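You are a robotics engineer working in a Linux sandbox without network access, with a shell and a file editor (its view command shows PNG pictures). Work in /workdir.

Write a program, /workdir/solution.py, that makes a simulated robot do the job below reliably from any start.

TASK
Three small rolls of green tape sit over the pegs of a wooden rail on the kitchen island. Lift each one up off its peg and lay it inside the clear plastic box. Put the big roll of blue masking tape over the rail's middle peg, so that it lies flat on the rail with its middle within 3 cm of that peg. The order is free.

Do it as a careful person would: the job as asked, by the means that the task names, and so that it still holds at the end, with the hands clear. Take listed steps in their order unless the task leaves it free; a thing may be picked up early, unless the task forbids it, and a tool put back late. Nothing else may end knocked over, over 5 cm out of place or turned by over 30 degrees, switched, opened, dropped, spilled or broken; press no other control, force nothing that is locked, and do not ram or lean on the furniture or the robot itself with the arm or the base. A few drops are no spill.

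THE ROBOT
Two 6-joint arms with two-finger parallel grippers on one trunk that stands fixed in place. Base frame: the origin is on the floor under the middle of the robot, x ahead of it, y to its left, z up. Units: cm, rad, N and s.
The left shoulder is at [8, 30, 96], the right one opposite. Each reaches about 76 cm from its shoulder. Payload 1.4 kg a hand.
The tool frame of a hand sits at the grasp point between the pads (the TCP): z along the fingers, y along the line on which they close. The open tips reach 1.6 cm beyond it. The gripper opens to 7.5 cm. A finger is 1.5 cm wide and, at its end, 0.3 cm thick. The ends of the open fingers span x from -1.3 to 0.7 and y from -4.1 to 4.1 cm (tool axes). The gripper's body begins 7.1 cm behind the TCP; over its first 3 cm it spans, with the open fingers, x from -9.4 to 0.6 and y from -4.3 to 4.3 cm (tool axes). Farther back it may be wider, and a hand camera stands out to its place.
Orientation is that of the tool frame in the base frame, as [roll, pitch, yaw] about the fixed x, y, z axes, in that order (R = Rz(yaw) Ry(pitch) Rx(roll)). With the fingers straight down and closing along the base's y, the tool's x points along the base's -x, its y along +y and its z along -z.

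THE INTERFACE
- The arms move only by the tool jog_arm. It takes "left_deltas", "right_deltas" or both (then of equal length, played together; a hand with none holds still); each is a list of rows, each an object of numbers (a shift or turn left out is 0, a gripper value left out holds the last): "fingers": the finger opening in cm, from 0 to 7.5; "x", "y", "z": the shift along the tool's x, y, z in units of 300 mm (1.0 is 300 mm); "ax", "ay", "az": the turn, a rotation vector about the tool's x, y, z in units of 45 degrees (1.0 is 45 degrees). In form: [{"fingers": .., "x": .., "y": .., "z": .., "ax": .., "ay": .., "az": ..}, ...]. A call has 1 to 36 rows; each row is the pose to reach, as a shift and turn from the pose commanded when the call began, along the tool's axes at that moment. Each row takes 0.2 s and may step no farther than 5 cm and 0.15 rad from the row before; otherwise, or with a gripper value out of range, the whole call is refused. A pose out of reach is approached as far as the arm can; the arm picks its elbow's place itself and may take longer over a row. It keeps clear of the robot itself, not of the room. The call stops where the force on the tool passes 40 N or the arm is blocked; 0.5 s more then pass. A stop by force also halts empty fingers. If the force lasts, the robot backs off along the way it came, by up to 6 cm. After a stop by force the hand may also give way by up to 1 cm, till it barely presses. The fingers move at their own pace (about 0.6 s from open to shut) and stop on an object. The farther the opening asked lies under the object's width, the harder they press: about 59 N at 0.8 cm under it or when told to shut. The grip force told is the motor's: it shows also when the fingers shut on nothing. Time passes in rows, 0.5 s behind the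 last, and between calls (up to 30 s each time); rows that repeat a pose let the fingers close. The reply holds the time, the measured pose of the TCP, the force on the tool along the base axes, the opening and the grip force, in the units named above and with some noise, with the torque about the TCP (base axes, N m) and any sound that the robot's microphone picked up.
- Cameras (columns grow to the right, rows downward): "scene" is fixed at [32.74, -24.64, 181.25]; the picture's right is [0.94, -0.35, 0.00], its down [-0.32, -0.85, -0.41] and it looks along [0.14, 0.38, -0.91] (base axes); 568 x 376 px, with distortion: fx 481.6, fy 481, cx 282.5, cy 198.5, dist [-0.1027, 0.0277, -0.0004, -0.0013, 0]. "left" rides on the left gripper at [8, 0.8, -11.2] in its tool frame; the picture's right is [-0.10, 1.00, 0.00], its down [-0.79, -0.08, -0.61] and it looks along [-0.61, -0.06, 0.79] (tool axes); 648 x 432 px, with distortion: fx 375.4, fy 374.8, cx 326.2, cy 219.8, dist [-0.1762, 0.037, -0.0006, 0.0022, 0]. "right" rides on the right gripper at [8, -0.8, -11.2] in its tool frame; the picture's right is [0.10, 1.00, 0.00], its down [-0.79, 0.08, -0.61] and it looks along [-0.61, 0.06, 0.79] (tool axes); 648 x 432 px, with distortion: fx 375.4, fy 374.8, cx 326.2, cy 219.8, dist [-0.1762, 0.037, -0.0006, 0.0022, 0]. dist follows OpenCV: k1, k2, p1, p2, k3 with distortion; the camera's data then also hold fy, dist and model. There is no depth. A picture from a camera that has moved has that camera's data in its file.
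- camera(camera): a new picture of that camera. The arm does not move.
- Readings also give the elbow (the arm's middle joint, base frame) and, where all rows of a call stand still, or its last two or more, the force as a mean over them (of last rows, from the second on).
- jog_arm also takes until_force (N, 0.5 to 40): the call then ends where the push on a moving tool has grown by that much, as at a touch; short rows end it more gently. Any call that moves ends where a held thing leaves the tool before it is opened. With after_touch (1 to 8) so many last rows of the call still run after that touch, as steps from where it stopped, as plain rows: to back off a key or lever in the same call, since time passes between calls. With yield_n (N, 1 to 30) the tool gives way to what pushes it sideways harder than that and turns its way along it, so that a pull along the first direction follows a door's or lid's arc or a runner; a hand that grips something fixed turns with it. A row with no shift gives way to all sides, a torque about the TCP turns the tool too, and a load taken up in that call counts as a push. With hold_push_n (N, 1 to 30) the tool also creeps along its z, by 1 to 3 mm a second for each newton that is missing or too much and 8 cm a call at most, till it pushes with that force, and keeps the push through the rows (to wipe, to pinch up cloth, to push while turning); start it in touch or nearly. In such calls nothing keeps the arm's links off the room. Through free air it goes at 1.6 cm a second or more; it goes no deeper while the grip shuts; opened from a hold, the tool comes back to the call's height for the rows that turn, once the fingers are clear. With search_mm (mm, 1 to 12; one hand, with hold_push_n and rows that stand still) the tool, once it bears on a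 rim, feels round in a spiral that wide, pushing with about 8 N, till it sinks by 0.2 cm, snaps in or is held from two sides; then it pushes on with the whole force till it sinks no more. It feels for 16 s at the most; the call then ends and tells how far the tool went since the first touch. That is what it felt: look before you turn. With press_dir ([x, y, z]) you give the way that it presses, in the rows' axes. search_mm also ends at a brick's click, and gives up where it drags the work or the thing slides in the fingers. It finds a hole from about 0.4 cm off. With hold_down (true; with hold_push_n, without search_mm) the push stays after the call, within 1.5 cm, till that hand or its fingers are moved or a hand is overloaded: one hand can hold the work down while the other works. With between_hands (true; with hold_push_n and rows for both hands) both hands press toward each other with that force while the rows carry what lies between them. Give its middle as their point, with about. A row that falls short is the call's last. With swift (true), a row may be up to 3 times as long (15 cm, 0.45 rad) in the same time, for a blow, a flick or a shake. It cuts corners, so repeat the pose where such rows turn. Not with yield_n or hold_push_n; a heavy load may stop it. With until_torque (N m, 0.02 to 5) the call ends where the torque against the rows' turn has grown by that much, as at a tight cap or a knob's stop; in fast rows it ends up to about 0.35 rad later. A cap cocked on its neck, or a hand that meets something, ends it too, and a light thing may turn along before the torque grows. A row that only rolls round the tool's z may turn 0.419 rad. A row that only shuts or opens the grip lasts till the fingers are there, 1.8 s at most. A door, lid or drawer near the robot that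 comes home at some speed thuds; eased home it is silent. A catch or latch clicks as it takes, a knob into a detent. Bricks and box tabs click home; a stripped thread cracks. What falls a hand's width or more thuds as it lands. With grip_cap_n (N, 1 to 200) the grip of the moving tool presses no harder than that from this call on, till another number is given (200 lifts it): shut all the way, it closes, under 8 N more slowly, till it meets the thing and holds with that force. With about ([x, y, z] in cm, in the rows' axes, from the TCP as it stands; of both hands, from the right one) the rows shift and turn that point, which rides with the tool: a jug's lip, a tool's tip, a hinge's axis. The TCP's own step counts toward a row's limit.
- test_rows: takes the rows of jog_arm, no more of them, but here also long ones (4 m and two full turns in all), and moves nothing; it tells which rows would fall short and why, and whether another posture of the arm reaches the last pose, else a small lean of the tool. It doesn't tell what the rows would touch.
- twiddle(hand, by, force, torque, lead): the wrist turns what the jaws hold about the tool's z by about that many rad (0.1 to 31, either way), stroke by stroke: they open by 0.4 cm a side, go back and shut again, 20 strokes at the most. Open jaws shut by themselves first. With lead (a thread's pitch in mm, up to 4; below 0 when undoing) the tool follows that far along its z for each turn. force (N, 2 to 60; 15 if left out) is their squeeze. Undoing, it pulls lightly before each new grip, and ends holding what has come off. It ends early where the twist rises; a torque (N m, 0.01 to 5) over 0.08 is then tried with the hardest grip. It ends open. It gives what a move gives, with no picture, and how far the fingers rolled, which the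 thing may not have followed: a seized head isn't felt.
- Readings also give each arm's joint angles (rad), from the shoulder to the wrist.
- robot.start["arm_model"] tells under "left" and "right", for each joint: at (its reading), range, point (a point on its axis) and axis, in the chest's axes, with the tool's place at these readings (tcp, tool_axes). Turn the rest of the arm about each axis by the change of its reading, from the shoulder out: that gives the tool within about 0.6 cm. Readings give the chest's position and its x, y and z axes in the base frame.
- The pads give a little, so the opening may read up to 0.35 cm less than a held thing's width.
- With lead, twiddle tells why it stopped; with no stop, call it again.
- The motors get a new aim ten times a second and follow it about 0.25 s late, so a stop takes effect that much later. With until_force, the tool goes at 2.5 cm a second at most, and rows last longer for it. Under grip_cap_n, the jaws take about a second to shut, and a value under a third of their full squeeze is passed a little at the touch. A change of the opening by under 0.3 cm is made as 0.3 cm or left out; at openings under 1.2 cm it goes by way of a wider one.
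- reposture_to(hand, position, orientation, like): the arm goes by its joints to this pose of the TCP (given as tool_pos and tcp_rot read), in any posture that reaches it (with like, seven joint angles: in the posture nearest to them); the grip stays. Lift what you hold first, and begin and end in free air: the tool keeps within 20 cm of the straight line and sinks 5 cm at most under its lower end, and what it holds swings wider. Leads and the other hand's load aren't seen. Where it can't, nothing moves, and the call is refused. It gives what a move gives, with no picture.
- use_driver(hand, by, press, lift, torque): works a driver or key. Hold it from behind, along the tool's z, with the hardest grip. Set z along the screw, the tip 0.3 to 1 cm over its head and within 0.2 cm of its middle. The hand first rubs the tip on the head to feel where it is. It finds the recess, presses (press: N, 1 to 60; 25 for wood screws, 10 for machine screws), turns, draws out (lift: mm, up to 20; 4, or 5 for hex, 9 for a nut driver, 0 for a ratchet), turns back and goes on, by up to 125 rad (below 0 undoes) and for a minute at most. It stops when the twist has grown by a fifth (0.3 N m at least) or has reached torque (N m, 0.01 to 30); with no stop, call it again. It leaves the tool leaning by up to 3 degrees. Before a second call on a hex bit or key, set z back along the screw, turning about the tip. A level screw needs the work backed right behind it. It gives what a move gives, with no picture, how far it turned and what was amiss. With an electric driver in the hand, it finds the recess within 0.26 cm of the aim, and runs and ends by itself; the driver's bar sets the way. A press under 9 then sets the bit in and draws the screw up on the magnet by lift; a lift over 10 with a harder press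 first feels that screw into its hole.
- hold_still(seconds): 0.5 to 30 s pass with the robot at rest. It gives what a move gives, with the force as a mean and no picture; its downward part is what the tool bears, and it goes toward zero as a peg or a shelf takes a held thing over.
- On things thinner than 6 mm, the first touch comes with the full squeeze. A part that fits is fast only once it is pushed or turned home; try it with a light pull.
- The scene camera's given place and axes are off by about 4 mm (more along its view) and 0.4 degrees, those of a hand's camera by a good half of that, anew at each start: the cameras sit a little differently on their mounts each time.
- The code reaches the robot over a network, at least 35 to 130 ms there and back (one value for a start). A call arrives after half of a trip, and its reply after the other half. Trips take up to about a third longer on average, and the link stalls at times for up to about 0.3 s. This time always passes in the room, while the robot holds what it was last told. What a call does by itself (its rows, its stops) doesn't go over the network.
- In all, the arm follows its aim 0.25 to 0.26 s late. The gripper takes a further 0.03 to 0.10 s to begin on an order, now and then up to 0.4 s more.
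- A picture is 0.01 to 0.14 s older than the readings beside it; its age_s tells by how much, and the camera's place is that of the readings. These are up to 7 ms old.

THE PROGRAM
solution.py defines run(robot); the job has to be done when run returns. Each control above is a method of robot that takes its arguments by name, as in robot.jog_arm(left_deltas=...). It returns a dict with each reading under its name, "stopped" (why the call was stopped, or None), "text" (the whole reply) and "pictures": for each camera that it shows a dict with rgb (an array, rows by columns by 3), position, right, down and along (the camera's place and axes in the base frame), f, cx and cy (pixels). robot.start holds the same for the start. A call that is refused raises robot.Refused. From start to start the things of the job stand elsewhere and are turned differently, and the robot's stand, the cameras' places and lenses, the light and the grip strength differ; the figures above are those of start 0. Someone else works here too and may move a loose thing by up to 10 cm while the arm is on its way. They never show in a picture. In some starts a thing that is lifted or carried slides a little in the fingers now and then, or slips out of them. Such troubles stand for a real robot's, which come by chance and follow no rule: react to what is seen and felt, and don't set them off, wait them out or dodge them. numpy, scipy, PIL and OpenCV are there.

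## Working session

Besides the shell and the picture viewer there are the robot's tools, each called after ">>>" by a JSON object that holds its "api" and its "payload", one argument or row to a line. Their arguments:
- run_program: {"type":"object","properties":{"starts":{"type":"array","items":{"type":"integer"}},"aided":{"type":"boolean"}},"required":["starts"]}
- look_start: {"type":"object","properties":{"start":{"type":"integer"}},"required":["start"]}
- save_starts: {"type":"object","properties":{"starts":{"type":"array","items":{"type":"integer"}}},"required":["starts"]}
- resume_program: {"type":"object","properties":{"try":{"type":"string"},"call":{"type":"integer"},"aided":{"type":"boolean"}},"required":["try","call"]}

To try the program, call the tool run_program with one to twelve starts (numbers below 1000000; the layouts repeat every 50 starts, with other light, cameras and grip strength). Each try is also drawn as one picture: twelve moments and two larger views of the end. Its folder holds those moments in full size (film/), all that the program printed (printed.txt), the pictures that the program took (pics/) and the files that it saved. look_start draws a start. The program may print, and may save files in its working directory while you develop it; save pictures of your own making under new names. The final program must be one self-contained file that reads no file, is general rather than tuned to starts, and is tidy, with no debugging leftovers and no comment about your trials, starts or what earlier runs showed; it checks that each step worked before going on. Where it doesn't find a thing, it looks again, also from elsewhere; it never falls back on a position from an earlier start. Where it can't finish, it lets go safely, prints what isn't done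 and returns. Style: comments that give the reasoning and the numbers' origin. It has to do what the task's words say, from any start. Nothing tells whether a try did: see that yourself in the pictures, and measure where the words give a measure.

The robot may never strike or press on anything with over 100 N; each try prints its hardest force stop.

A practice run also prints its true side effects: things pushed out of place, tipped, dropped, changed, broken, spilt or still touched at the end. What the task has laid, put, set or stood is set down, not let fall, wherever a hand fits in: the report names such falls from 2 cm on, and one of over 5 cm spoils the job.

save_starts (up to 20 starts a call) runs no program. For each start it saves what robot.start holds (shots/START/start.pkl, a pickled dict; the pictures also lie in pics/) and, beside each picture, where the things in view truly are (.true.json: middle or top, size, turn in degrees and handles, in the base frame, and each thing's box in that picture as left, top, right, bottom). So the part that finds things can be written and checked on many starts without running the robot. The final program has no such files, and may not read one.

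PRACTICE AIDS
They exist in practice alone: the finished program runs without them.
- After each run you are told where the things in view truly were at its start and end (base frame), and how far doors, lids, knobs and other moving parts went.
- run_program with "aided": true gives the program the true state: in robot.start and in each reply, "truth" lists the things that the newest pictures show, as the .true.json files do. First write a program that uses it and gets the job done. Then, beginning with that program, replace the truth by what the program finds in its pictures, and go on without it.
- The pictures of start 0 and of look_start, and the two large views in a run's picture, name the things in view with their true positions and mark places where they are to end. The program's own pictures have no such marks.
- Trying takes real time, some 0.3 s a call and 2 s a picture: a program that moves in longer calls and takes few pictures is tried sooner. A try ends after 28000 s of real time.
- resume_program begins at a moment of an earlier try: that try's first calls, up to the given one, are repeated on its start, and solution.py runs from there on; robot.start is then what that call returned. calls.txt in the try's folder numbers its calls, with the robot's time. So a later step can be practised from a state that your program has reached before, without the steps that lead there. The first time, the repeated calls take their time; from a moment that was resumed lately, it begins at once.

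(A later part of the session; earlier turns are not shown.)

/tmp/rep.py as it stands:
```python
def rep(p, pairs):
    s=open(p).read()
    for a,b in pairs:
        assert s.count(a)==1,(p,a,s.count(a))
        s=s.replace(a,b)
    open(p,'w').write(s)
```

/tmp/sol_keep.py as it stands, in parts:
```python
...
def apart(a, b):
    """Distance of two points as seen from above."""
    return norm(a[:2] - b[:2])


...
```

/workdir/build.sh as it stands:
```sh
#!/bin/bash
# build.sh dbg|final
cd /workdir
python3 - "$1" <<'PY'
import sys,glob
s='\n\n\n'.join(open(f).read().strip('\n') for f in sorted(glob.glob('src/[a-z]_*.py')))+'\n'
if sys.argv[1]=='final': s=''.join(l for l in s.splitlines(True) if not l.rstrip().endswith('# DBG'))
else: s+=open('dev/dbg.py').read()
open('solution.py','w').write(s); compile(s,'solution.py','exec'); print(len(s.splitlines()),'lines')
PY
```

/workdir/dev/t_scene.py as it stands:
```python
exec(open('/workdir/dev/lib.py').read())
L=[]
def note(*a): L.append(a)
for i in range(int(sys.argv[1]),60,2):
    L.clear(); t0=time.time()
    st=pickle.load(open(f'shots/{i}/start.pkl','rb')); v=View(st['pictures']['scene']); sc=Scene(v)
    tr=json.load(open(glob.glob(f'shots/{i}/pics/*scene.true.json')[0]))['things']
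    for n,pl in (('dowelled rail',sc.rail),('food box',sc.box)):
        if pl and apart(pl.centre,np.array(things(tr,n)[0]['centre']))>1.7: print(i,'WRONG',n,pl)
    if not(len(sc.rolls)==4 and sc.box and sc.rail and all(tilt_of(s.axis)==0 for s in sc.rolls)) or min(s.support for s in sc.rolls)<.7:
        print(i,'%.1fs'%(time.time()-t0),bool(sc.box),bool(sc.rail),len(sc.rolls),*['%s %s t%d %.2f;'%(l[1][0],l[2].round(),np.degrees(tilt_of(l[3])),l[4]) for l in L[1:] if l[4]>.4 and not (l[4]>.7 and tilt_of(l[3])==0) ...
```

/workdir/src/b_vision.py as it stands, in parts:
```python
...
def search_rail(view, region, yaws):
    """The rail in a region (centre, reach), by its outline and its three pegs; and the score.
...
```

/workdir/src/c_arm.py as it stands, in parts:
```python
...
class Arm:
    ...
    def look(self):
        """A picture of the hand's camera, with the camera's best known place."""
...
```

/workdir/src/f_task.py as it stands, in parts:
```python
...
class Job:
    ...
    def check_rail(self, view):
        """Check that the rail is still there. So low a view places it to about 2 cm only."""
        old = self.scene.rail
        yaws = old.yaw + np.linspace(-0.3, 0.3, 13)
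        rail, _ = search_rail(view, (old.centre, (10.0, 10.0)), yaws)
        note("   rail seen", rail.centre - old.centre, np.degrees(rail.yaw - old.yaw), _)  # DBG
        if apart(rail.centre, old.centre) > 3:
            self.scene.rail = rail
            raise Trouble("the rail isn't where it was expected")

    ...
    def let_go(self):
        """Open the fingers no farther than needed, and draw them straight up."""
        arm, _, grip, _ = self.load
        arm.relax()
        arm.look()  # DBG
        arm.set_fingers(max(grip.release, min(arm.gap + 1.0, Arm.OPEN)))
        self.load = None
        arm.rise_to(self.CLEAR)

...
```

```bash
cd /workdir; cat src/c_arm.py src/d_scene.py
```

```text
# ---------------------------------------------------------------- the arms

class Trouble(Exception):
    """A step did not work out; the caller may look again and retry."""


def straight(start, end, step=2.0):
    """Poses on the straight way between two; the last comes twice, to let the arm catch up."""
    way, swing = end[0] - start[0], turn_of(start[1].T @ end[1])
    count = int(np.clip(np.ceil(max(norm(way) / step, norm(swing) / 0.08)), 1, 35))
    shares = np.r_[np.arange(1, count + 1) / count, 1.0]
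    return [(start[0] + way * share, start[1] @ turn(swing * share)) for share in shares]


class Arm:
    """One arm, moved and read in the scene camera's frame.

    The readings' error behaves like fixed offsets of the six joints. These, and the shift of
    the scene camera's frame, are estimated from the rolls that the hand's camera sees.
    """

    OPEN = 7.5
    BORNE = 2.5         # a hand that stands this far above its command rests on something

    def __init__(self, robot, side):
        self.robot, self.side = robot, side
        model = robot.start["arm_model"][side]
        chest = np.array(robot.start["chest position"])
        self.real = [i for i, axis in enumerate(model["axis"]) if norm(axis) > 0.5]
        self.zero = np.array(model["at"])[self.real]
        self.pivots = np.array(model["point"])[self.real] + chest
        hinges = np.array(model["axis"])[self.real]
        self.hinges = hinges / np.linalg.norm(hinges, axis=1, keepdims=True)
        u, _, vt = np.linalg.svd(np.array(model["tool_axes"]).T)
        self.tool = (np.array(model["tcp"]) + chest, u @ vt)
        # Plans stay off the joints' ends, which leaves room for corrections. The elbow (third
        # joint) is straight at 0.2 rad, where the arm can't correct its reach at all.
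        self.limits = np.array(model["range"])[self.real] + [0.07, -0.07]
        self.limits[2, 0] = 0.6
        self.mount, self.mount_support = np.zeros(3), 0.0
        self.error = np.zeros(9)                        # six joint offsets, then the shift
        self.doubt = self.first_doubt = self.doubt_at_start()
        self.read(robot.start)
        self.command = self.reading

    # ---- kinematics

    def chain(self, joints):
        """Tool place, tool axes, and the joints' pivots and hinges at one or many postures."""
        angles = joints - self.zero
        rotation = np.broadcast_to(np.eye(3), angles.shape[:-1] + (3, 3))
        shift, pivots, hinges = 0.0, [], []
        for i, (hinge, pivot) in enumerate(zip(self.hinges, self.pivots)):
            pivots.append(rotation @ pivot + shift)
            hinges.append(rotation @ hinge)
            spin, angle = np.cross(np.eye(3), hinge), angles[..., i, None, None]
            bend = np.eye(3) + np.sin(angle) * spin + (1 - np.cos(angle)) * (spin @ spin)
            rotation = rotation @ bend
            shift = pivots[-1] - rotation @ pivot
        return (rotation @ self.tool[0] + shift, rotation @ self.tool[1],
                np.stack(pivots, -2), np.stack(hinges, -2))

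    def bearing(self, points):
        """Direction of points from the shoulder."""
        way = points - self.pivots[0]
        return np.arctan2(way[..., 1], way[..., 0])

    def solve_all(self, tcps, axes, slack=0.0):
        """Joint readings that truly put the tool at many poses; NaN where out of reach."""
        limits = self.limits + slack * np.array([-1, 1])
        limits[2, 0] -= 4 * slack + self.error[2]
        joints = np.tile([0.0, 0.7, 1.0, 0.9, np.pi / 2, 0.0], (len(tcps), 1))
        joints[:, 0] = self.bearing(tcps) * self.hinges[0, 2]
        last = np.full(len(tcps), np.inf)
        busy = np.arange(len(tcps))
        for _ in range(40):
            if not len(busy):
                break
            at, rotation, pivots, hinges = self.chain(joints[busy] + self.error[:6])
            # A turn is weighed as the way of a point 20 cm out.
            miss = np.c_[tcps[busy] - self.error[6:] - at,
                         20 * turn_of(axes[busy] @ rotation.swapaxes(1, 2))]
            size = np.linalg.norm(miss, axis=1)
            effect = np.concatenate([np.cross(hinges, at[:, None] - pivots), 20 * hinges], 2)
            damped = effect @ effect.swapaxes(1, 2) + 0.3 * np.eye(6)
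            step = np.linalg.solve(damped, effect @ miss[..., None])
            step = step[..., 0] / np.maximum(1, np.abs(step).max(1) / 0.4)
            joints[busy] = np.clip(joints[busy] + step, *limits.T)
            going = (size > 0.03) & (np.abs(last[busy] - size) > 0.005)
            last[busy] = size
            busy = busy[going]
        joints[last > 0.05] = np.nan
        return joints

    def solve(self, tcp, axes):
        """Joint readings for one pose; the room that plans leave may be used here."""
        joints = self.solve_all(tcp[None], axes[None], slack=0.05)[0]
        if np.isnan(joints[0]):
            raise Trouble("a pose is out of reach")
        return joints

    def reaches(self, tcps, axes):
        """Whether the tool can be put at each of many places, with one or as many turns."""
        return ~np.isnan(self.solve_all(tcps, np.broadcast_to(axes, (len(tcps), 3, 3)))[:, 0])

    def doubt_at_start(self):
        """Covariance of the error before anything is seen.

        Single joints may be off by 6 degrees, but with the fingers down in front of the
        shoulder their effects on the fingertips cancel to within about 5 mm.
        """
        doubt = np.diag(np.r_[np.radians([1.5, 4, 6, 6, 2.5, 3.5]), 0.8, 0.8, 0.3] ** 2)
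        posture = self.solve(at_height(self.pivots[1] + [37, 0, 0], 90), hand_axes(0.0, 0.0))
        at, _, pivots, hinges = self.chain(posture)
        effect = np.c_[np.cross(hinges, at - pivots).T, np.zeros((3, 3))]
        gain = doubt @ effect.T @ np.linalg.inv(effect @ doubt @ effect.T + 0.5 ** 2 * np.eye(3))
        return doubt - gain @ effect @ doubt

    def doubt_again(self):
        """Let the next views overrule what was learnt; a moved roll may have misled it."""
        self.doubt = self.doubt + 0.5 * self.first_doubt

    def correction(self, error):
        """Rotation and shift that take what is read in this posture to what is true."""
        at, axes, _, _ = self.chain(np.array([self.joints, self.joints + error[:6]]))
        rotation = axes[1] @ axes[0].T
        return rotation, at[1] + error[6:] - rotation @ at[0]

    def read(self, reply):
        self.reading = (np.array(reply[f"{self.side}_tool_pos"], float),
                        Rotation.from_euler("xyz", reply[f"{self.side}_tcp_rot"]).as_matrix())
        self.joints = np.array(reply[f"{self.side}_joint angles"])[self.real]
        self.gap = reply[f"{self.side}_finger_gap"]
        self.force = np.array(reply[f"{self.side}_contact_force"])
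        self.update_pose()

    def update_pose(self):
        rotation, shift = self.correction(self.error)
        self.tcp, self.axes = rotation @ self.reading[0] + shift, rotation @ self.reading[1]

    def lag(self):
        """How far the tool stands off its command."""
        return self.reading[0] - self.command[0]

    # ---- seeing

    def look(self):
        """A picture of the hand's camera, with the camera's best known place."""
        # On its soft joints the hand can swing on for 0.6 s after the readings have come to rest.
        self.read(self.robot.hold_still(seconds=0.8))
        view = View(self.robot.camera(camera=self.side)["pictures"][self.side])
        if self.gap > self.OPEN - 0.1 and self.mount_support < 0.9:
            offset, support = camera_offset(view, *self.reading)
            if support > max(self.mount_support, 0.6):
                self.mount, self.mount_support = offset, support
        view.given = (view.position + self.reading[1] @ self.mount, view.axes)
        self.place_camera(view)
        return view

    def place_camera(self, view):
        rotation, shift = self.correction(self.error)
        view.position, view.axes = rotation @ view.given[0] + shift, view.given[1] @ rotation.T

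    def expect(self, view, marks):
        """Where known rolls show in a view, going by the error that fits them all best.

        The green rolls look alike and the error can move one onto its neighbour, so they are
        sought together: likely errors are drawn at random, each round closer to the best ones.
        """
        _, _, pivots, hinges = self.chain(self.joints + self.error[:6])
        root = np.linalg.cholesky(self.doubt)
        turns = root[:6].T @ hinges
        shifts = root[:6].T @ np.cross(hinges, view.position - pivots) + root[6:].T
        random = np.random.default_rng(0)
        mean, spread = np.zeros(9), 1.5 * np.eye(9)
        for blur in (0.8, 0.5, 0.3, 0.2):
            trials = random.multivariate_normal(mean, spread, 2500)
            rotations, eyes = turn(trials @ turns), view.position + trials @ shifts
            score = -0.002 * (trials ** 2).sum(1)
            for roll, centre, axis, _ in marks:
                points, tangents = roll_outline(roll, centre, axis, view.position, 16)
                width = blur * view.pixels_per_cm(centre)
                band = 0.8 * width * view.outward(points, tangents)[1]
                purity = cv2.GaussianBlur(view.purity[roll], (0, 0), 0.6 * width)
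                pixels = view.project(view.position + (points - eyes[:, None]) @ rotations)
                score += (sample(purity, pixels - band) - sample(purity, pixels + band)).mean(1)
            order = np.argsort(-score)[:50]
            mean = (trials[order[0]] + trials[order].mean(0)) / 2
            spread = 1.5 * np.cov(trials[order].T)
        rotation, eye = rotations[order[0]], eyes[order[0]]
        return [mark._replace(centre=view.position + (mark.centre - eye) @ rotation,
                              axis=mark.axis @ rotation) for mark in marks]

    def learn(self, view, pairs):
        """Refine the arm's error from (sighting, known roll) pairs, unless they defy belief."""
        root = np.linalg.cholesky(self.doubt)
        rotation, shift = self.correction(self.error)
        centres = (np.array([seen.centre for seen, _ in pairs]) - shift) @ rotation
        axes = np.array([seen.axis for seen, _ in pairs]) @ rotation
        known = np.array([mark.centre for _, mark in pairs])
        # Within 24 cm, an outline gives a roll's place to 1.5 mm and its tilt to 0.01 rad.
        far = np.maximum(1, np.linalg.norm(known - view.position, axis=1) / 24)[:, None]
        weight = np.ones((len(pairs), 1))

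        def misfit(change):
            rotation, shift = self.correction(self.error + root @ change)
            return np.c_[(centres @ rotation.T + shift - known) / (0.15 * far ** 2),
                         (axes @ rotation.T)[:, :2] / (0.01 * far)]

        for _ in range(4):
            fit = least_squares(lambda change: np.r_[(weight * misfit(change)).ravel(), change],
                                np.zeros(9), method="lm")
            weight = 1 / np.sqrt(1 + (misfit(fit.x) ** 2).sum(1, keepdims=True) / 25)
        note("    learn", norm(fit.x), weight.ravel(), np.degrees((self.error + root @ fit.x)[:6]), (self.error + root @ fit.x)[6:])  # DBG
        if norm(fit.x) < 5.5:
            self.error = self.error + root @ fit.x
            self.doubt = root @ np.linalg.inv(fit.jac.T @ fit.jac) @ root.T
            self.place_camera(view)
            self.update_pose()

    def sight(self, rolls):
        """Look, correct the arm's error by the known rolls in view, and return the view."""
        view = self.look()
        # Only rolls that lie flat, and not in a stack, have a well known height and tilt.
        marks = [mark for mark in rolls if tilt_of(mark.axis) < 0.01
                 and sum(apart(mark.centre, other.centre) < 5.5 for other in rolls) == 1
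                 and 8 < (mark.centre - view.position) @ view.axes[2] < 45]
        pairs = []
        for mark, guess in zip(marks, self.expect(view, marks)):
            if view.shows(guess.centre):
                seen = find_roll(view, guess, 1.2)
                note("    mark", mark.roll.name[0], mark.centre, seen.centre - mark.centre, seen.axis[:2], seen.support)  # DBG
                if seen.support > 0.65:
                    pairs.append((seen, mark))
        if pairs:
            self.learn(view, pairs)
        return view

    # ---- moving

    def play(self, poses, fingers=None, **options):
        """Run through poses given as readings; returns whether it got to the last one."""
        origin, axes = self.command
        rows = []
        for at, rotation in poses:
            values = np.r_[(at - origin) @ axes / 30, turn_of(axes.T @ rotation) / (np.pi / 4)]
            row = dict(zip(("x", "y", "z", "ax", "ay", "az"), values.tolist()))
            rows.append(row if fingers is None else dict(row, fingers=float(fingers)))
        before = self.joints
        reply = self.robot.jog_arm(**{f"{self.side}_deltas": rows}, **options)
        self.read(reply)
        # Play and sag change with the posture: by about 1 degree and 3 mm over a long move.
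        way = min(1.0, norm(self.joints - before))
        self.doubt = self.doubt + way * np.diag(np.repeat([0.003, 0.012, 0.2], 3) ** 2)
        arrived = not reply["stopped"] and "out of reach" not in reply["text"]
        self.command = poses[-1] if arrived else self.reading
        note("   ", self.side[0], len(rows), "at", self.tcp, "lag", self.reading[0] - poses[-1][0], "F", self.force, "gap", self.gap, reply["stopped"] or "", "" if arrived else "SHORT")  # DBG
        return arrived

    def shift_to(self, tcp, axes=None, step=2.0, **options):
        """Move straight by what the tool still lacks to this pose.

        The way is added to the present command, so joint friction makes the move fall short
        rather than overshoot, and calling again closes in on the pose.
        """
        origin, start = self.command
        way = (tcp - self.tcp) @ self.correction(self.error)[0]
        end = start if axes is None else start @ self.axes.T @ axes
        return self.play(straight(self.command, (origin + way, end), step), **options)

    def settle(self, tcp, axes, within=0.15, tries=4, **options):
        """Close in on a pose; stops pushing where something holds the tool back."""
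        for _ in range(tries):
            if norm(tcp - self.tcp) < within and norm(turn_of(self.axes.T @ axes)) < 0.025:
                return True
            if not self.shift_to(tcp, axes, **options):
                break
            # Friction alone holds the tool back by 1.5 cm at most.
            if norm(self.lag()) > 1.8:
                break
        return norm(tcp - self.tcp) < within

    def lower_to(self, tcp, axes):
        """Go down in short steps, as far as the pose or till something bears the hand.

        A hand that is borne stays above its command. So does one that friction holds, by up to
        1.7 cm, which is why more is asked where no touch is expected yet.
        """
        for _ in range(12):
            left = self.tcp[2] - tcp[2]
            if left < 0.15 or self.lag()[2] > (1.6 if left < 0.7 else self.BORNE):
                break
            # The last bit goes slowly, and straight down, so as not to scrape.
            aim = at_height(tcp if left > 0.7 else self.tcp, self.tcp[2] - min(left, 2.0))
            if not self.shift_to(aim, axes, step=0.8 if left > 2.5 else 0.4):
                break

    def rise_to(self, height):
        """Go straight up; the shoulder makes good what friction or the reach's end takes off."""
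        if self.tcp[2] < height - 0.7:
            self.shift_to(at_height(self.tcp, height), step=1.0)
        for _ in range(2):
            if self.tcp[2] < height - 0.7:
                posture = self.raised(self.joints, height - self.tcp[2] - min(self.lag()[2], 0))
                self.play(straight(self.command, self.chain(posture)[:2], 1.0))

    def relax(self):
        """Give up most of a push, so that the soft joints don't spring on when it ends."""
        lag = self.lag()
        if norm(lag) > 0.6:
            self.play([(self.reading[0] - lag * 0.4 / norm(lag), self.command[1])] * 2)

    def raised(self, joints, height):
        """A posture with the tool higher, by the shoulder alone, which keeps the reach."""
        at, _, pivots, hinges = self.chain(joints)
        lever = np.cross(hinges[1], at - pivots[1])[2]
        return joints + np.clip(height / lever, -0.12, 0.12) * np.eye(6)[1]

    def swing_to(self, tcp, axes, **options):
        """Go to a pose with all joints together, so that none can meet its end on the way.

        Friction lets the hand hang up to 2 cm low meanwhile, enough to hook a carried roll on a
        peg. So it rises first and comes down last.
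        """
        goal = self.solve(tcp, axes)
        start, end = self.raised(self.joints, 3.5), self.raised(goal, 3.5)
        for count in range(2, 150):
            share = np.linspace(0, 1, count)
            share += 0.6 * (3 * share ** 2 - 2 * share ** 3 - share)        # gentle at both ends
            at, rotations = self.chain(start + np.outer(share, end - start))[:2]
            at[:, 2] = np.maximum(at[:, 2], at[0, 2] + share * (at[-1, 2] - at[0, 2]))   # no dip
            swings = turn_of(rotations[:-1].swapaxes(1, 2) @ rotations[1:])
            if np.linalg.norm([np.diff(at, axis=0) / 4.0, swings / 0.13], axis=2).max() < 1:
                break
        arc = list(zip(at, rotations))
        poses = straight(self.command, arc[0]) + arc[1:] + straight(arc[-1], self.chain(goal)[:2])
        all(self.play(poses[i:i + 36], **options) for i in range(0, len(poses), 36))
        if norm(self.tcp - tcp) > 4.5:
            raise Trouble(f"the {self.side} arm was stopped on its way")

    def set_fingers(self, gap, rows=5, **options):
        """Open or shut the fingers; they need up to a second to begin and get there."""
        self.play([self.command] * rows, fingers=gap, **options)


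# ---------------------------------------------------------------- the scene

class Block(namedtuple("Block", "place half corner top")):
    """An obstacle: a rounded rectangle that stands on the island and reaches up to top."""

    def distance(self, points):
        beside = rounded_distance(self.place.local(points), self.half, self.corner)
        above = points[..., 2] - self.top
        outside = np.hypot(np.maximum(beside, 0), np.maximum(above, 0))
        return outside + np.minimum(np.maximum(beside, above), 0)


def post(centre, radius, top):
    return Block(Place(centre, 0.0), np.array([radius, radius]), radius, top)


def half_height(roll, axis):
    """How far a roll reaches below and above its centre."""
    upright = np.minimum(np.abs(axis[..., 2]), 1)
    return roll.half * upright + roll.radius * np.sqrt(1 - upright ** 2)


def same(a, b):
    """Whether two sightings are of one roll; stacked rolls in the box lie 3.5 cm apart."""
    return a.roll is b.roll and apart(a.centre, b.centre) < 2.4


class Scene:
    """What one picture tells of the things of the job; what it doesn't show is None or missing.

    slack: how far (cm) the camera's place may be off. The scene camera's is right by definition.
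    last: the scene before this one, which tells where to look hardest.
    """

    CELL = 0.5

    def __init__(self, view, slack=0.01, last=None):
        self.view, self.slack = view, slack
        rail, score = search_rail(view, WORK_AREA, np.radians(np.arange(0, 180, 2.5)))
        box, support = search_box(view, slack, last and last.box)
        note("  rail", rail.centre, np.degrees(rail.yaw), score, "box", box.centre, np.degrees(box.yaw), support)  # DBG
        # The rail mostly scores 2 to 3, and other things up to 1.5. In a burnt-out picture it is
        # found only while it bears its rolls; later it is enough to see that it hasn't moved.
        self.rail = rail if score > 1.6 else None
        if not self.rail and last and last.rail and rail_likeness(view, last.view, last.rail) > 0.7:
            self.rail = last.rail
        self.box = box if support > 0.55 else None      # the true box gives 0.65 or more
        self.rolls = self.find_rolls(GREEN) + self.find_rolls(BLUE)

    # ---- finding

    def map_island(self):
        """Map how far each spot lies from the island's edge and from things not of the job."""
        self.grid = level_grid(at_height(WORK_AREA[0], TABLE), WORK_AREA[1], self.CELL)
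        colour = np.log(sample(self.view.rgb, self.view.project(self.grid)) + 10)
        # Most of what surrounds the rail is bare top; shade changes its brightness alone.
        near_rail = np.linalg.norm(self.grid - self.rail.centre, axis=2) < 20
        off = colour - np.median(colour[near_rail], 0)
        shade = off.mean(2)
        bare = (np.abs(off - shade[..., None]).max(2) < 0.13) & (shade > -0.5)
        bare = cv2.morphologyEx(bare.astype(np.uint8), cv2.MORPH_OPEN, np.ones((3, 3), np.uint8))
        # A long thing may cut the bare top into a left and a right part; 5 cm are bridged.
        joined = cv2.morphologyEx(bare, cv2.MORPH_CLOSE, np.ones((11, 1), np.uint8), borderValue=0)
        outlines, _ = cv2.findContours(joined | bare, cv2.RETR_EXTERNAL, cv2.CHAIN_APPROX_SIMPLE)
        outline = max(outlines, key=cv2.contourArea)
        island = cv2.fillConvexPoly(np.zeros_like(bare), cv2.convexHull(outline), 1)
        things = island & (1 - bare)
        for block, z in product(self.blocks(), np.arange(TABLE, PEG_TOP, 1.0)):
            things[block.distance(self.view.behind(self.grid, z)) < 0.8] = 0
        things = cv2.morphologyEx(things, cv2.MORPH_OPEN, np.ones((3, 3), np.uint8))
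        self.to_edge = cv2.distanceTransform(island, cv2.DIST_L2, 5) * self.CELL
        self.to_things = cv2.distanceTransform(1 - things, cv2.DIST_L2, 5) * self.CELL

    def on_map(self, chart, points, outside):
        return sample(chart, (points - self.grid[0, 0])[..., :2] / self.CELL, outside)

    def rest(self, seen):
        """Move a sighting along its line of sight till it lies on the rail, box or island."""
        half = half_height(seen.roll, seen.axis)
        for z, bears in ((RAIL_TOP, self.over_rail), (BOX_FLOOR, self.in_box)):
            centre = self.view.behind(seen.centre, z + half)
            if bears(centre):
                return seen._replace(centre=centre)
        return seen._replace(centre=self.view.behind(seen.centre, TABLE + half))

    def find_rolls(self, roll):
        """The rolls of one kind, the clearest first."""
        view, slack, fits = self.view, self.slack, []
        for spot in ring_spots(view, roll, TABLE + 2 * roll.half, WORK_AREA):
            # The spot is the middle of the top face; a first rest tells what the roll lies on.
            guess = self.rest(Sighting(roll, spot - roll.half * UP, UP, 0.0))
            centre = view.behind(spot, guess.centre[2] + roll.half) - roll.half * UP
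            fits.append(fit_roll(view, roll, centre, UP, slack, 0.1 * slack)._replace(axis=UP))
        # In the box the rolls hide parts of each other; elsewhere a poor fit hints at a tilt.
        found = []
        for seen in sorted(fits, key=lambda seen: -seen.support):
            need = 0.35 if self.in_box(seen.centre) else 0.7
            if seen.support < need and len(found) < roll.number and not self.in_box(seen.centre):
                tilted = find_tilted_roll(view, seen, 3.0)
                seen, need = tilted if tilted.support > seen.support + 0.15 else seen, 0.55
            seen = self.rest(seen)
            note("  roll", roll.name, seen.centre, seen.axis, seen.support)  # DBG
            if seen.support > need and not any(same(seen, other) for other in found):
                found.append(seen)
        return sorted(found, key=lambda seen: -seen.support)[:roll.number]

    def complete(self, other):
        """Take over from another scene what this one lacks."""
        if (other.rail and not self.rail) or (other.box and not self.box):
            self.rail, self.box = self.rail or other.rail, self.box or other.box
            # A roll's place follows from what it lies on.
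            self.rolls = self.find_rolls(GREEN) + self.find_rolls(BLUE)
        for seen in other.rolls:
            own = [known for known in self.rolls if known.roll is seen.roll]
            if len(own) < seen.roll.number and not any(same(seen, known) for known in own):
                self.rolls.append(seen)

    def move_box(self, box):
        self.rolls = [seen._replace(centre=box.carry(seen.centre, self.box))
                      if self.in_box(seen.centre) else seen for seen in self.rolls]
        self.box = box

    # ---- asking

    def rolls_of(self, roll, boxed):
        return [seen for seen in self.rolls
                if seen.roll is roll and self.in_box(seen.centre) == boxed]

    def over_rail(self, point):
        return self.rail is not None and (np.abs(self.rail.local(point)) < RAIL_HALF).all()

    def in_box(self, point):
        return (self.box is not None
                and rounded_distance(self.box.local(point), BOX_HALF, BOX_CORNER) < -1.5)

    def blocks(self):
        blocks = [Block(self.rail, RAIL_HALF, 0.1, RAIL_TOP)]
        blocks += [post(self.rail.centre + k * PEG_PITCH * heading(self.rail.yaw), 0.45, PEG_TOP)
                   for k in (-1, 0, 1)]
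        blocks += [post(centre, roll.radius, centre[2] + half_height(roll, axis))
                   for roll, centre, axis, _ in self.rolls]
        return blocks + ([Block(self.box, BOX_HALF, BOX_CORNER, BOX_RIM + 0.2)] if self.box else [])

    def room_from_others(self, points):
        """Distance of points from things not of the job, taken to be 4 cm high like the mallet."""
        return np.maximum(self.on_map(self.to_things, points, 20.0), points[..., 2] - TABLE - 4)

    def room_in_box(self, points):
        """Distance of points from the inside of the box's tapered wall."""
        share = np.clip((points[..., 2:] - BOX_FLOOR) / (BOX_RIM - BOX_FLOOR), 0, 1)
        half = BOX_FLOOR_HALF + share * (BOX_HALF - 0.4 - BOX_FLOOR_HALF)
        inside = -rounded_distance(self.box.local(points), half, BOX_CORNER - 0.4)
        return np.maximum(inside, points[..., 2] - BOX_RIM - 0.2)
```

```bash
cd /workdir; cat src/e_plan.py; cat dev/dbg.py; cat dev/nt.sh; cat /tmp/rep.py
```

```text
# ---------------------------------------------------------------- planning

# A way to take a roll. The tool's point pad is put out from the roll's axis along the closing
# line and up from its middle. The fingers come down at opening, shut to about width and let go
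# at release. The hand would like to lean by pitch.
Grip = namedtuple("Grip", "pad out up opening width release pitch")
ACROSS = Grip(np.array([0.0, 0.0, 0.9]), 0.0, 0.4, 7.5, 6.05, 7.5, 0.5)
# A finger is a wedge that points straight down when the hand leans by 0.33 rad. It goes 1.35 cm
# into a green roll, starting in the middle of the hole, and 2.3 cm into the blue one.
GREEN_WALL = Grip(np.array([-0.4, 0.0, 0.55]), 2.3, GREEN.half, 4.2, 1.55, 2.6, 0.33)
BLUE_WALL = Grip(np.array([-0.65, 0.0, -0.4]), 4.15, BLUE.half, 3.8, 1.1, 2.8, 0.33)

PITCHES = np.radians(np.arange(5, 66, 5))           # of the hand against the roll's axis
SWINGS = np.radians(np.arange(-100, 101, 10))       # about that axis, from the shoulder's bearing
LEANS = np.radians([-20, -10, 0, 10, 20])           # of hand and roll together, outward

# A hold: the tool's place and axes in the roll's frame (origin in its middle, z along its axis).
Hold = namedtuple("Hold", "tcp axes")
Load = namedtuple("Load", "arm roll grip hold")
Goal = namedtuple("Goal", "point cost")             # point: under the middle of the roll
# frame: the axes of the roll's frame where it is taken or laid.
Plan = namedtuple("Plan", "cost arm hold frame goal")


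def carry_height(roll):
    """Height of a carried roll's middle: 2 cm clear of the pegs, the highest things about."""
    return PEG_TOP + 2.0 + roll.half


def finger_points(gap):
    """Points on the edges of both fingers, in tool axes."""
    z = np.arange(1.6, -7.2, -0.5)
    back = np.interp(-z, [-1.6, 0, 3, 7.1], [-0.7, -1.7, -4.2, -9.4])
    thickness = np.interp(-z, [-1.6, 0, 3, 6], [0.3, 0.45, 1.2, 2.2])
    return np.vstack([np.column_stack([x, side * (gap / 2 + out), z])
                      for x in (0.65 + 0 * z, (back + 0.65) / 2, back)
                      for side in (1, -1) for out in (0 * z, thickness)])


# Balls (x, y, z, radius) round the camera, its mount and the front of the gripper's body.
BULK = np.array([[8.0, y, -11.2, 1.8] for y in (-0.8, 0.8)] + [[4.5, 0.0, -12.5, 2.0]]
                + [[x, y, -8.1, 1.0] for x in (-8.4, -4.0, 0.4) for y in (-4, -2, 0, 2, 4)])


def rate(arm, scene, roll, centre, tcps, axes, gap):
    """Cost of tool poses that take or leave a roll at centre; inf where they won't do."""
    shape = tcps.shape[:-1]
    tcps, axes = tcps.reshape(-1, 3), axes.reshape(-1, 3, 3)
    cost = np.zeros(len(tcps))
    # The hand must reach the pose and rise from it without turning. A nearly straight elbow
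    # follows small corrections badly.
    for lift in (carry_height(roll) - centre[2], 0.0):
        fit = np.isfinite(cost)
        elbow = arm.solve_all(tcps[fit] + lift * UP, axes[fit])[:, 2] + arm.error[2]
        cost[fit] += np.where(np.isnan(elbow), np.inf, np.maximum(1.0 - elbow, 0) ** 2)
    fit = np.isfinite(cost)
    if fit.any():
        cost[fit] += crowding(scene, roll, centre, tcps[fit], axes[fit], gap)
    return cost.reshape(shape)


def crowding(scene, roll, centre, tcps, axes, gap):
    """For each pose, a cost that grows as the hand nears things; inf where it would touch."""
    fingers, bulk = (tcps[:, None] + points @ axes.swapaxes(1, 2)
                     for points in (finger_points(gap), BULK[:, :3]))
    rooms = [(bulk[..., 2] - BULK[:, 3] - TABLE).min(1)]
    boxed = scene.in_box(centre)
    for block in scene.blocks():
        room = (block.distance(bulk) - BULK[:, 3]).min(1)
        # The fingers needn't keep off the roll itself, its peg or whatever it lies on.
        in_the_way = (block.top > centre[2] - roll.half + 0.5
                      and apart(block.place.centre, centre) > 1.8)
        if boxed and block.place is scene.box:
            # The light box and the rolls in it give way, so the fingers may come closer to them.
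            room = np.minimum(room, scene.room_in_box(fingers).min(1) + 0.5)
        elif in_the_way and block.distance(centre) < 12:
            room = np.minimum(room, block.distance(fingers).min(1) + (1.0 if boxed else 0.0))
        rooms.append(room)
    rooms = np.array(rooms)
    cost = np.where(rooms.min(0) > 0.2, (np.maximum(1.5 - rooms, 0) ** 2).sum(0), np.inf)
    # Other things are known from their colour alone. They may be stains or shadows, so they
    # make a pose dear but don't rule it out.
    room = (scene.room_from_others(bulk) - BULK[:, 3]).min(1)
    if not boxed and not scene.over_rail(centre):
        room = np.minimum(room, scene.room_from_others(fingers).min(1))
    return cost + 3 * np.clip(1.5 - room, 0, 1.5) ** 2


def holds_of(grip, side):
    """The holds of a grip, one for each pitch; side tells which wall lies between the fingers."""
    axes = hand_axes(0.0, PITCHES)
    return Hold(np.array([0.0, side * grip.out, grip.up]) - axes @ grip.pad, axes)


def rate_frames(arm, scene, roll, centres, frames, holds, gap):
    """Best cost of each hold over frames (by lean and swing), and the frames that give it."""
    tcps = centres[:, None, None] + holds.tcp @ frames.swapaxes(-1, -2)
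    axes = frames[:, :, None] @ holds.axes
    cost = rate(arm, scene, roll, centres[len(centres) // 2], tcps, axes, gap)
    # A roll that is let go with its edge down still drops by the rest of the way.
    drop = centres[:, 2] - centres[:, 2].min()
    cost += 0.2 * SWINGS[:, None] ** 2 + 1.2 * drop[:, None, None] ** 2
    cost = cost.reshape(-1, len(holds.tcp))
    return cost.min(0), frames.reshape(-1, 3, 3)[cost.argmin(0)]


def rate_taking(arm, scene, seen, holds, gap):
    frames = tipping(seen.axis) @ turn(np.outer(arm.bearing(seen.centre) + SWINGS, UP))
    return rate_frames(arm, scene, seen.roll, seen.centre[None], frames[None], holds, gap)


def rate_laying(arm, scene, roll, goal, holds, gap):
    bearing = arm.bearing(goal.point)
    leans = turn(np.outer(LEANS, heading(bearing - np.pi / 2)))
    frames = leans[:, None] @ turn(np.outer(bearing + SWINGS, UP))
    centres = goal.point + np.outer(half_height(roll, leans[:, :, 2]), UP)
    cost, frames = rate_frames(arm, scene, roll, centres, frames, holds, gap)
    return cost + goal.cost, frames


def can_carry(arm, roll, points, pitch):
    """Whether an arm can hold a roll at carrying height over each point, pointing straight out."""
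    tcps = points * [1, 1, 0] + (carry_height(roll) + roll.half) * UP
    return arm.reaches(tcps, hand_axes(arm.bearing(points), pitch))


def cheapest(arm, roll, goals):
    """The goals worth rating for an arm; it reaches farthest with the hand well forward."""
    points = np.array([goal.point for goal in goals]).reshape(-1, 3)
    near = np.any([can_carry(arm, roll, points, pitch) for pitch in np.radians([30, 70])], 0)
    return sorted((goal for goal, fit in zip(goals, near) if fit), key=lambda goal: goal.cost)[:40]


def plan_taking(arms, scene, seen, grip, goals):
    """The cheapest way to take a roll such that it can be laid at one of the goals, or None."""
    best = Plan(np.inf, None, None, None, None)
    for arm, side in product(arms, (1, -1) if grip.out else (1,)):
        holds = holds_of(grip, side)
        taking, frames = rate_taking(arm, scene, seen, holds, grip.opening)
        taking += (PITCHES - grip.pitch) ** 2
        for goal in cheapest(arm, seen.roll, goals):
            worth = np.flatnonzero(taking + goal.cost < best.cost)
            if not len(worth):
                break
            some = Hold(holds.tcp[worth], holds.axes[worth])
            total = taking[worth] + rate_laying(arm, scene, seen.roll, goal, some, grip.release)[0]
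            if total.min() < best.cost:
                i = worth[total.argmin()]
                best = Plan(total.min(), arm, Hold(holds.tcp[i], holds.axes[i]), frames[i], goal)
    return best if best.arm else None


def hardship(arms, scene, seen, grip):
    """How hard a roll is to take at all."""
    holds = holds_of(grip, 1)
    return min(rate_taking(arm, scene, seen, holds, grip.opening)[0].min() for arm in arms)


def plan_laying(arm, scene, roll, hold, gap, goals):
    """The cheapest way to lay a roll that is in the hand at one of the goals, or None."""
    best = Plan(np.inf, None, None, None, None)
    holds = Hold(hold.tcp[None], hold.axes[None])
    for goal in cheapest(arm, roll, goals):
        if goal.cost < best.cost:
            cost, frames = rate_laying(arm, scene, roll, goal, holds, gap)
            if cost[0] < best.cost:
                best = Plan(cost[0], arm, hold, frames[0], goal)
    return best if best.arm else None


def box_goals(scene):
    """Two rolls fit side by side on the box's floor; the third goes on top of them."""
    inside = [seen.centre for seen in scene.rolls_of(GREEN, boxed=True)]
    middle = at_height(scene.box.centre, BOX_FLOOR)
    ends = [middle + way * 3.5 * heading(scene.box.yaw) for way in (1, -1)]
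    free = [end for end in ends
            if all(apart(end, centre) > 2 * GREEN.radius - 0.4 for centre in inside)]
    stacks = [at_height(centre, centre[2] + GREEN.half) for centre in inside]
    if len(inside) > 1:
        stacks = [at_height(np.mean(inside, 0), max(stack[2] for stack in stacks))]
    places = [(end, 0.0) for end in free] + [(stack, 4.0 if free else 0.0) for stack in stacks]
    # Where the hand can't get all the way down, the roll is let go a little higher.
    return [Goal(point + drop * UP, cost + 2 * drop ** 2)
            for point, cost in places for drop in (0, 1, 2, 3)]


def island_goals(scene, roll, near):
    """Free spots to set a roll down; the more room and the nearer to a point, the cheaper."""
    spots = scene.grid[::4, ::4].reshape(-1, 3)
    room = np.min([block.distance(spots + UP) for block in scene.blocks()]
                  + [scene.on_map(scene.to_things, spots, 0.0)], 0) - roll.radius
    edge = scene.on_map(scene.to_edge, spots, 0.0) - roll.radius
    # A roll that slips out of the fingers can land several cm away, so the edge is shunned.
    cost = 0.2 * np.maximum(3.5 - room, 0) ** 2 + 0.05 * np.maximum(9 - edge, 0) ** 2
    cost += 0.02 * np.linalg.norm(spots - near, axis=1)
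    fit = (room > 1.5) & (edge > 1.5)
    return [Goal(spot, total) for spot, total in zip(spots[fit], cost[fit])]


def staging_goals(arms, scene, seen, grip, goals):
    """Free spots for a roll, each with the cost of bringing it on, by a grip, to the goals."""
    stages = island_goals(scene, seen.roll, seen.centre)
    spots = np.array([stage.point for stage in stages]).reshape(-1, 3)
    onward = np.full(len(stages), np.inf)
    for arm in arms:
        laying = np.full(len(PITCHES), np.inf)
        for goal, side in product(cheapest(arm, seen.roll, goals)[:6], (1, -1)):
            costs, _ = rate_laying(arm, scene, seen.roll, goal, holds_of(grip, side), grip.release)
            laying = np.minimum(laying, costs)
        # 1.5 cm farther out, so that a roll which lands a little off is still within reach.
        farther = spots + 1.5 * heading(arm.bearing(spots))
        for pitch, cost in zip(PITCHES, laying + (PITCHES - grip.pitch) ** 2):
            if np.isfinite(cost):
                fit = can_carry(arm, seen.roll, farther, pitch)
                onward[fit] = np.minimum(onward[fit], cost)
    return [Goal(stage.point, stage.cost + cost)
            for stage, cost in zip(stages, onward) if np.isfinite(cost)]
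import pickle as _pk
np.set_printoptions(precision=2, suppress=True, linewidth=200)
_LOG=[]; _F=open('notes.txt','w')
def note(*a):
    print(*[('%.2f'%x if isinstance(x,(float,np.floating)) else x) for x in a],file=_F,flush=True)
class _Spy:
    def __init__(s,r): s.r=r; s.start=r.start; s.Refused=r.Refused; s.n=0; s.truth=r.start.get('truth')
    def __getattr__(s,n):
        f=getattr(s.r,n)
        def g(**k):
            o=f(**k); s.n+=1
            if n=='camera':
                note('    pic',k['camera'],'call',s.n)
                if 'truth' in o: s.truth=o['truth']
            else:
                for l in o['text'].split('\n'):
                    if not (l.startswith(('left_','right_','chest','t:')) or 'joints allow' in l): note('    !!',l)
            return o
        return g
def tell(robot,names=('insulating tape','food box','masking tape roll','dowelled rail')):
    if robot.truth: note('  TRUTH',*[f"{x['name'][:4]} {x['centre']} y{x['yaw']:.0f} t{x['tilt']} |" for x in robot.truth if x['name'] in names and 'centre' in x])
_run=run
def run(robot):
    try: _run(_Spy(robot))
    finally: _pk.dump([(v.position,v.axes,n,c) for v,n,c in _VIEWS],open('views.pkl','wb'))
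_VIEWS=[]; _look=Arm.look; _JOB=[]; _init=Job.__init__
def _i(self,r): _init(self,r); _JOB.append(self)
Job.__init__=_i
def _l(self):
    v=_look(self); s=_JOB[-1].scene
    _VIEWS.append((v,self.robot.n,dict(side=self.side,tcp=self.tcp,axes=self.axes,rail=s.rail and tuple(s.rail),box=s.box and tuple(s.box),rolls=[(x.roll.name,x.centre,x.axis) for x in s.rolls])))
    if len(_VIEWS)>1: o=_VIEWS[-2][0]; o.rgb=o.tint=o.purity=o.blueness=o.dark=None
    return v
Arm.look=_l
#!/bin/bash
# nt.sh RUN [pattern]  compact notes; lines carry the call number of the last picture
awk '/^    pic/{c=$4;next} /^    mark|^  roll |^  rail \[/{next} {if ($0 ~ /^    [lr] /) print; else print "#" c, $0}' /workdir/runs/$1/notes.txt | sed -E 's/ +/ /g; s/ F \[[^]]*\]//; s/\[ /[/g; s/ \]/]/g' | grep -E "${2:-.}"
def rep(p, pairs):
    s=open(p).read()
    for a,b in pairs:
        assert s.count(a)==1,(p,a,s.count(a))
        s=s.replace(a,b)
    open(p,'w').write(s)
```

```bash
cd /workdir; python3 - <<'E'
import sys; sys.path.insert(0,'/tmp')
from rep import rep
rep('src/f_task.py',[('''        rail, _ = search_rail(view, (old.centre, (10.0, 10.0)), yaws)
        note("   rail seen", rail.centre - old.centre, np.degrees(rail.yaw - old.yaw), _)  # DBG
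        if apart(rail.centre, old.centre) > 3:
''','''        rail, score = search_rail(view, (old.centre, (10.0, 10.0)), yaws)
        _, score_in_place = search_rail(view, (old.centre, (2.0, 2.0)), yaws)
        note("   rail seen", rail.centre - old.centre, np.degrees(rail.yaw - old.yaw), score, score_in_place)  # DBG
        # With an end out of view, the rail fits nearly as well when shifted by one peg.
        if apart(rail.centre, old.centre) > 3 and score > score_in_place + 0.25:
'''),('''        arm.look()  # DBG
''','')])
E
./build.sh dbg; awk 'length>100 && !/# DBG$/' src/*.py; export OMP_NUM_THREADS=1; (timeout 500 python3 dev/t_scene.py 0 > /tmp/s0.txt 2>&1 & timeout 500 python3 dev/t_scene.py 1 > /tmp/s1.txt 2>&1; wait); cat /tmp/s0.txt /tmp/s1.txt
```

```text
1727 lines
```

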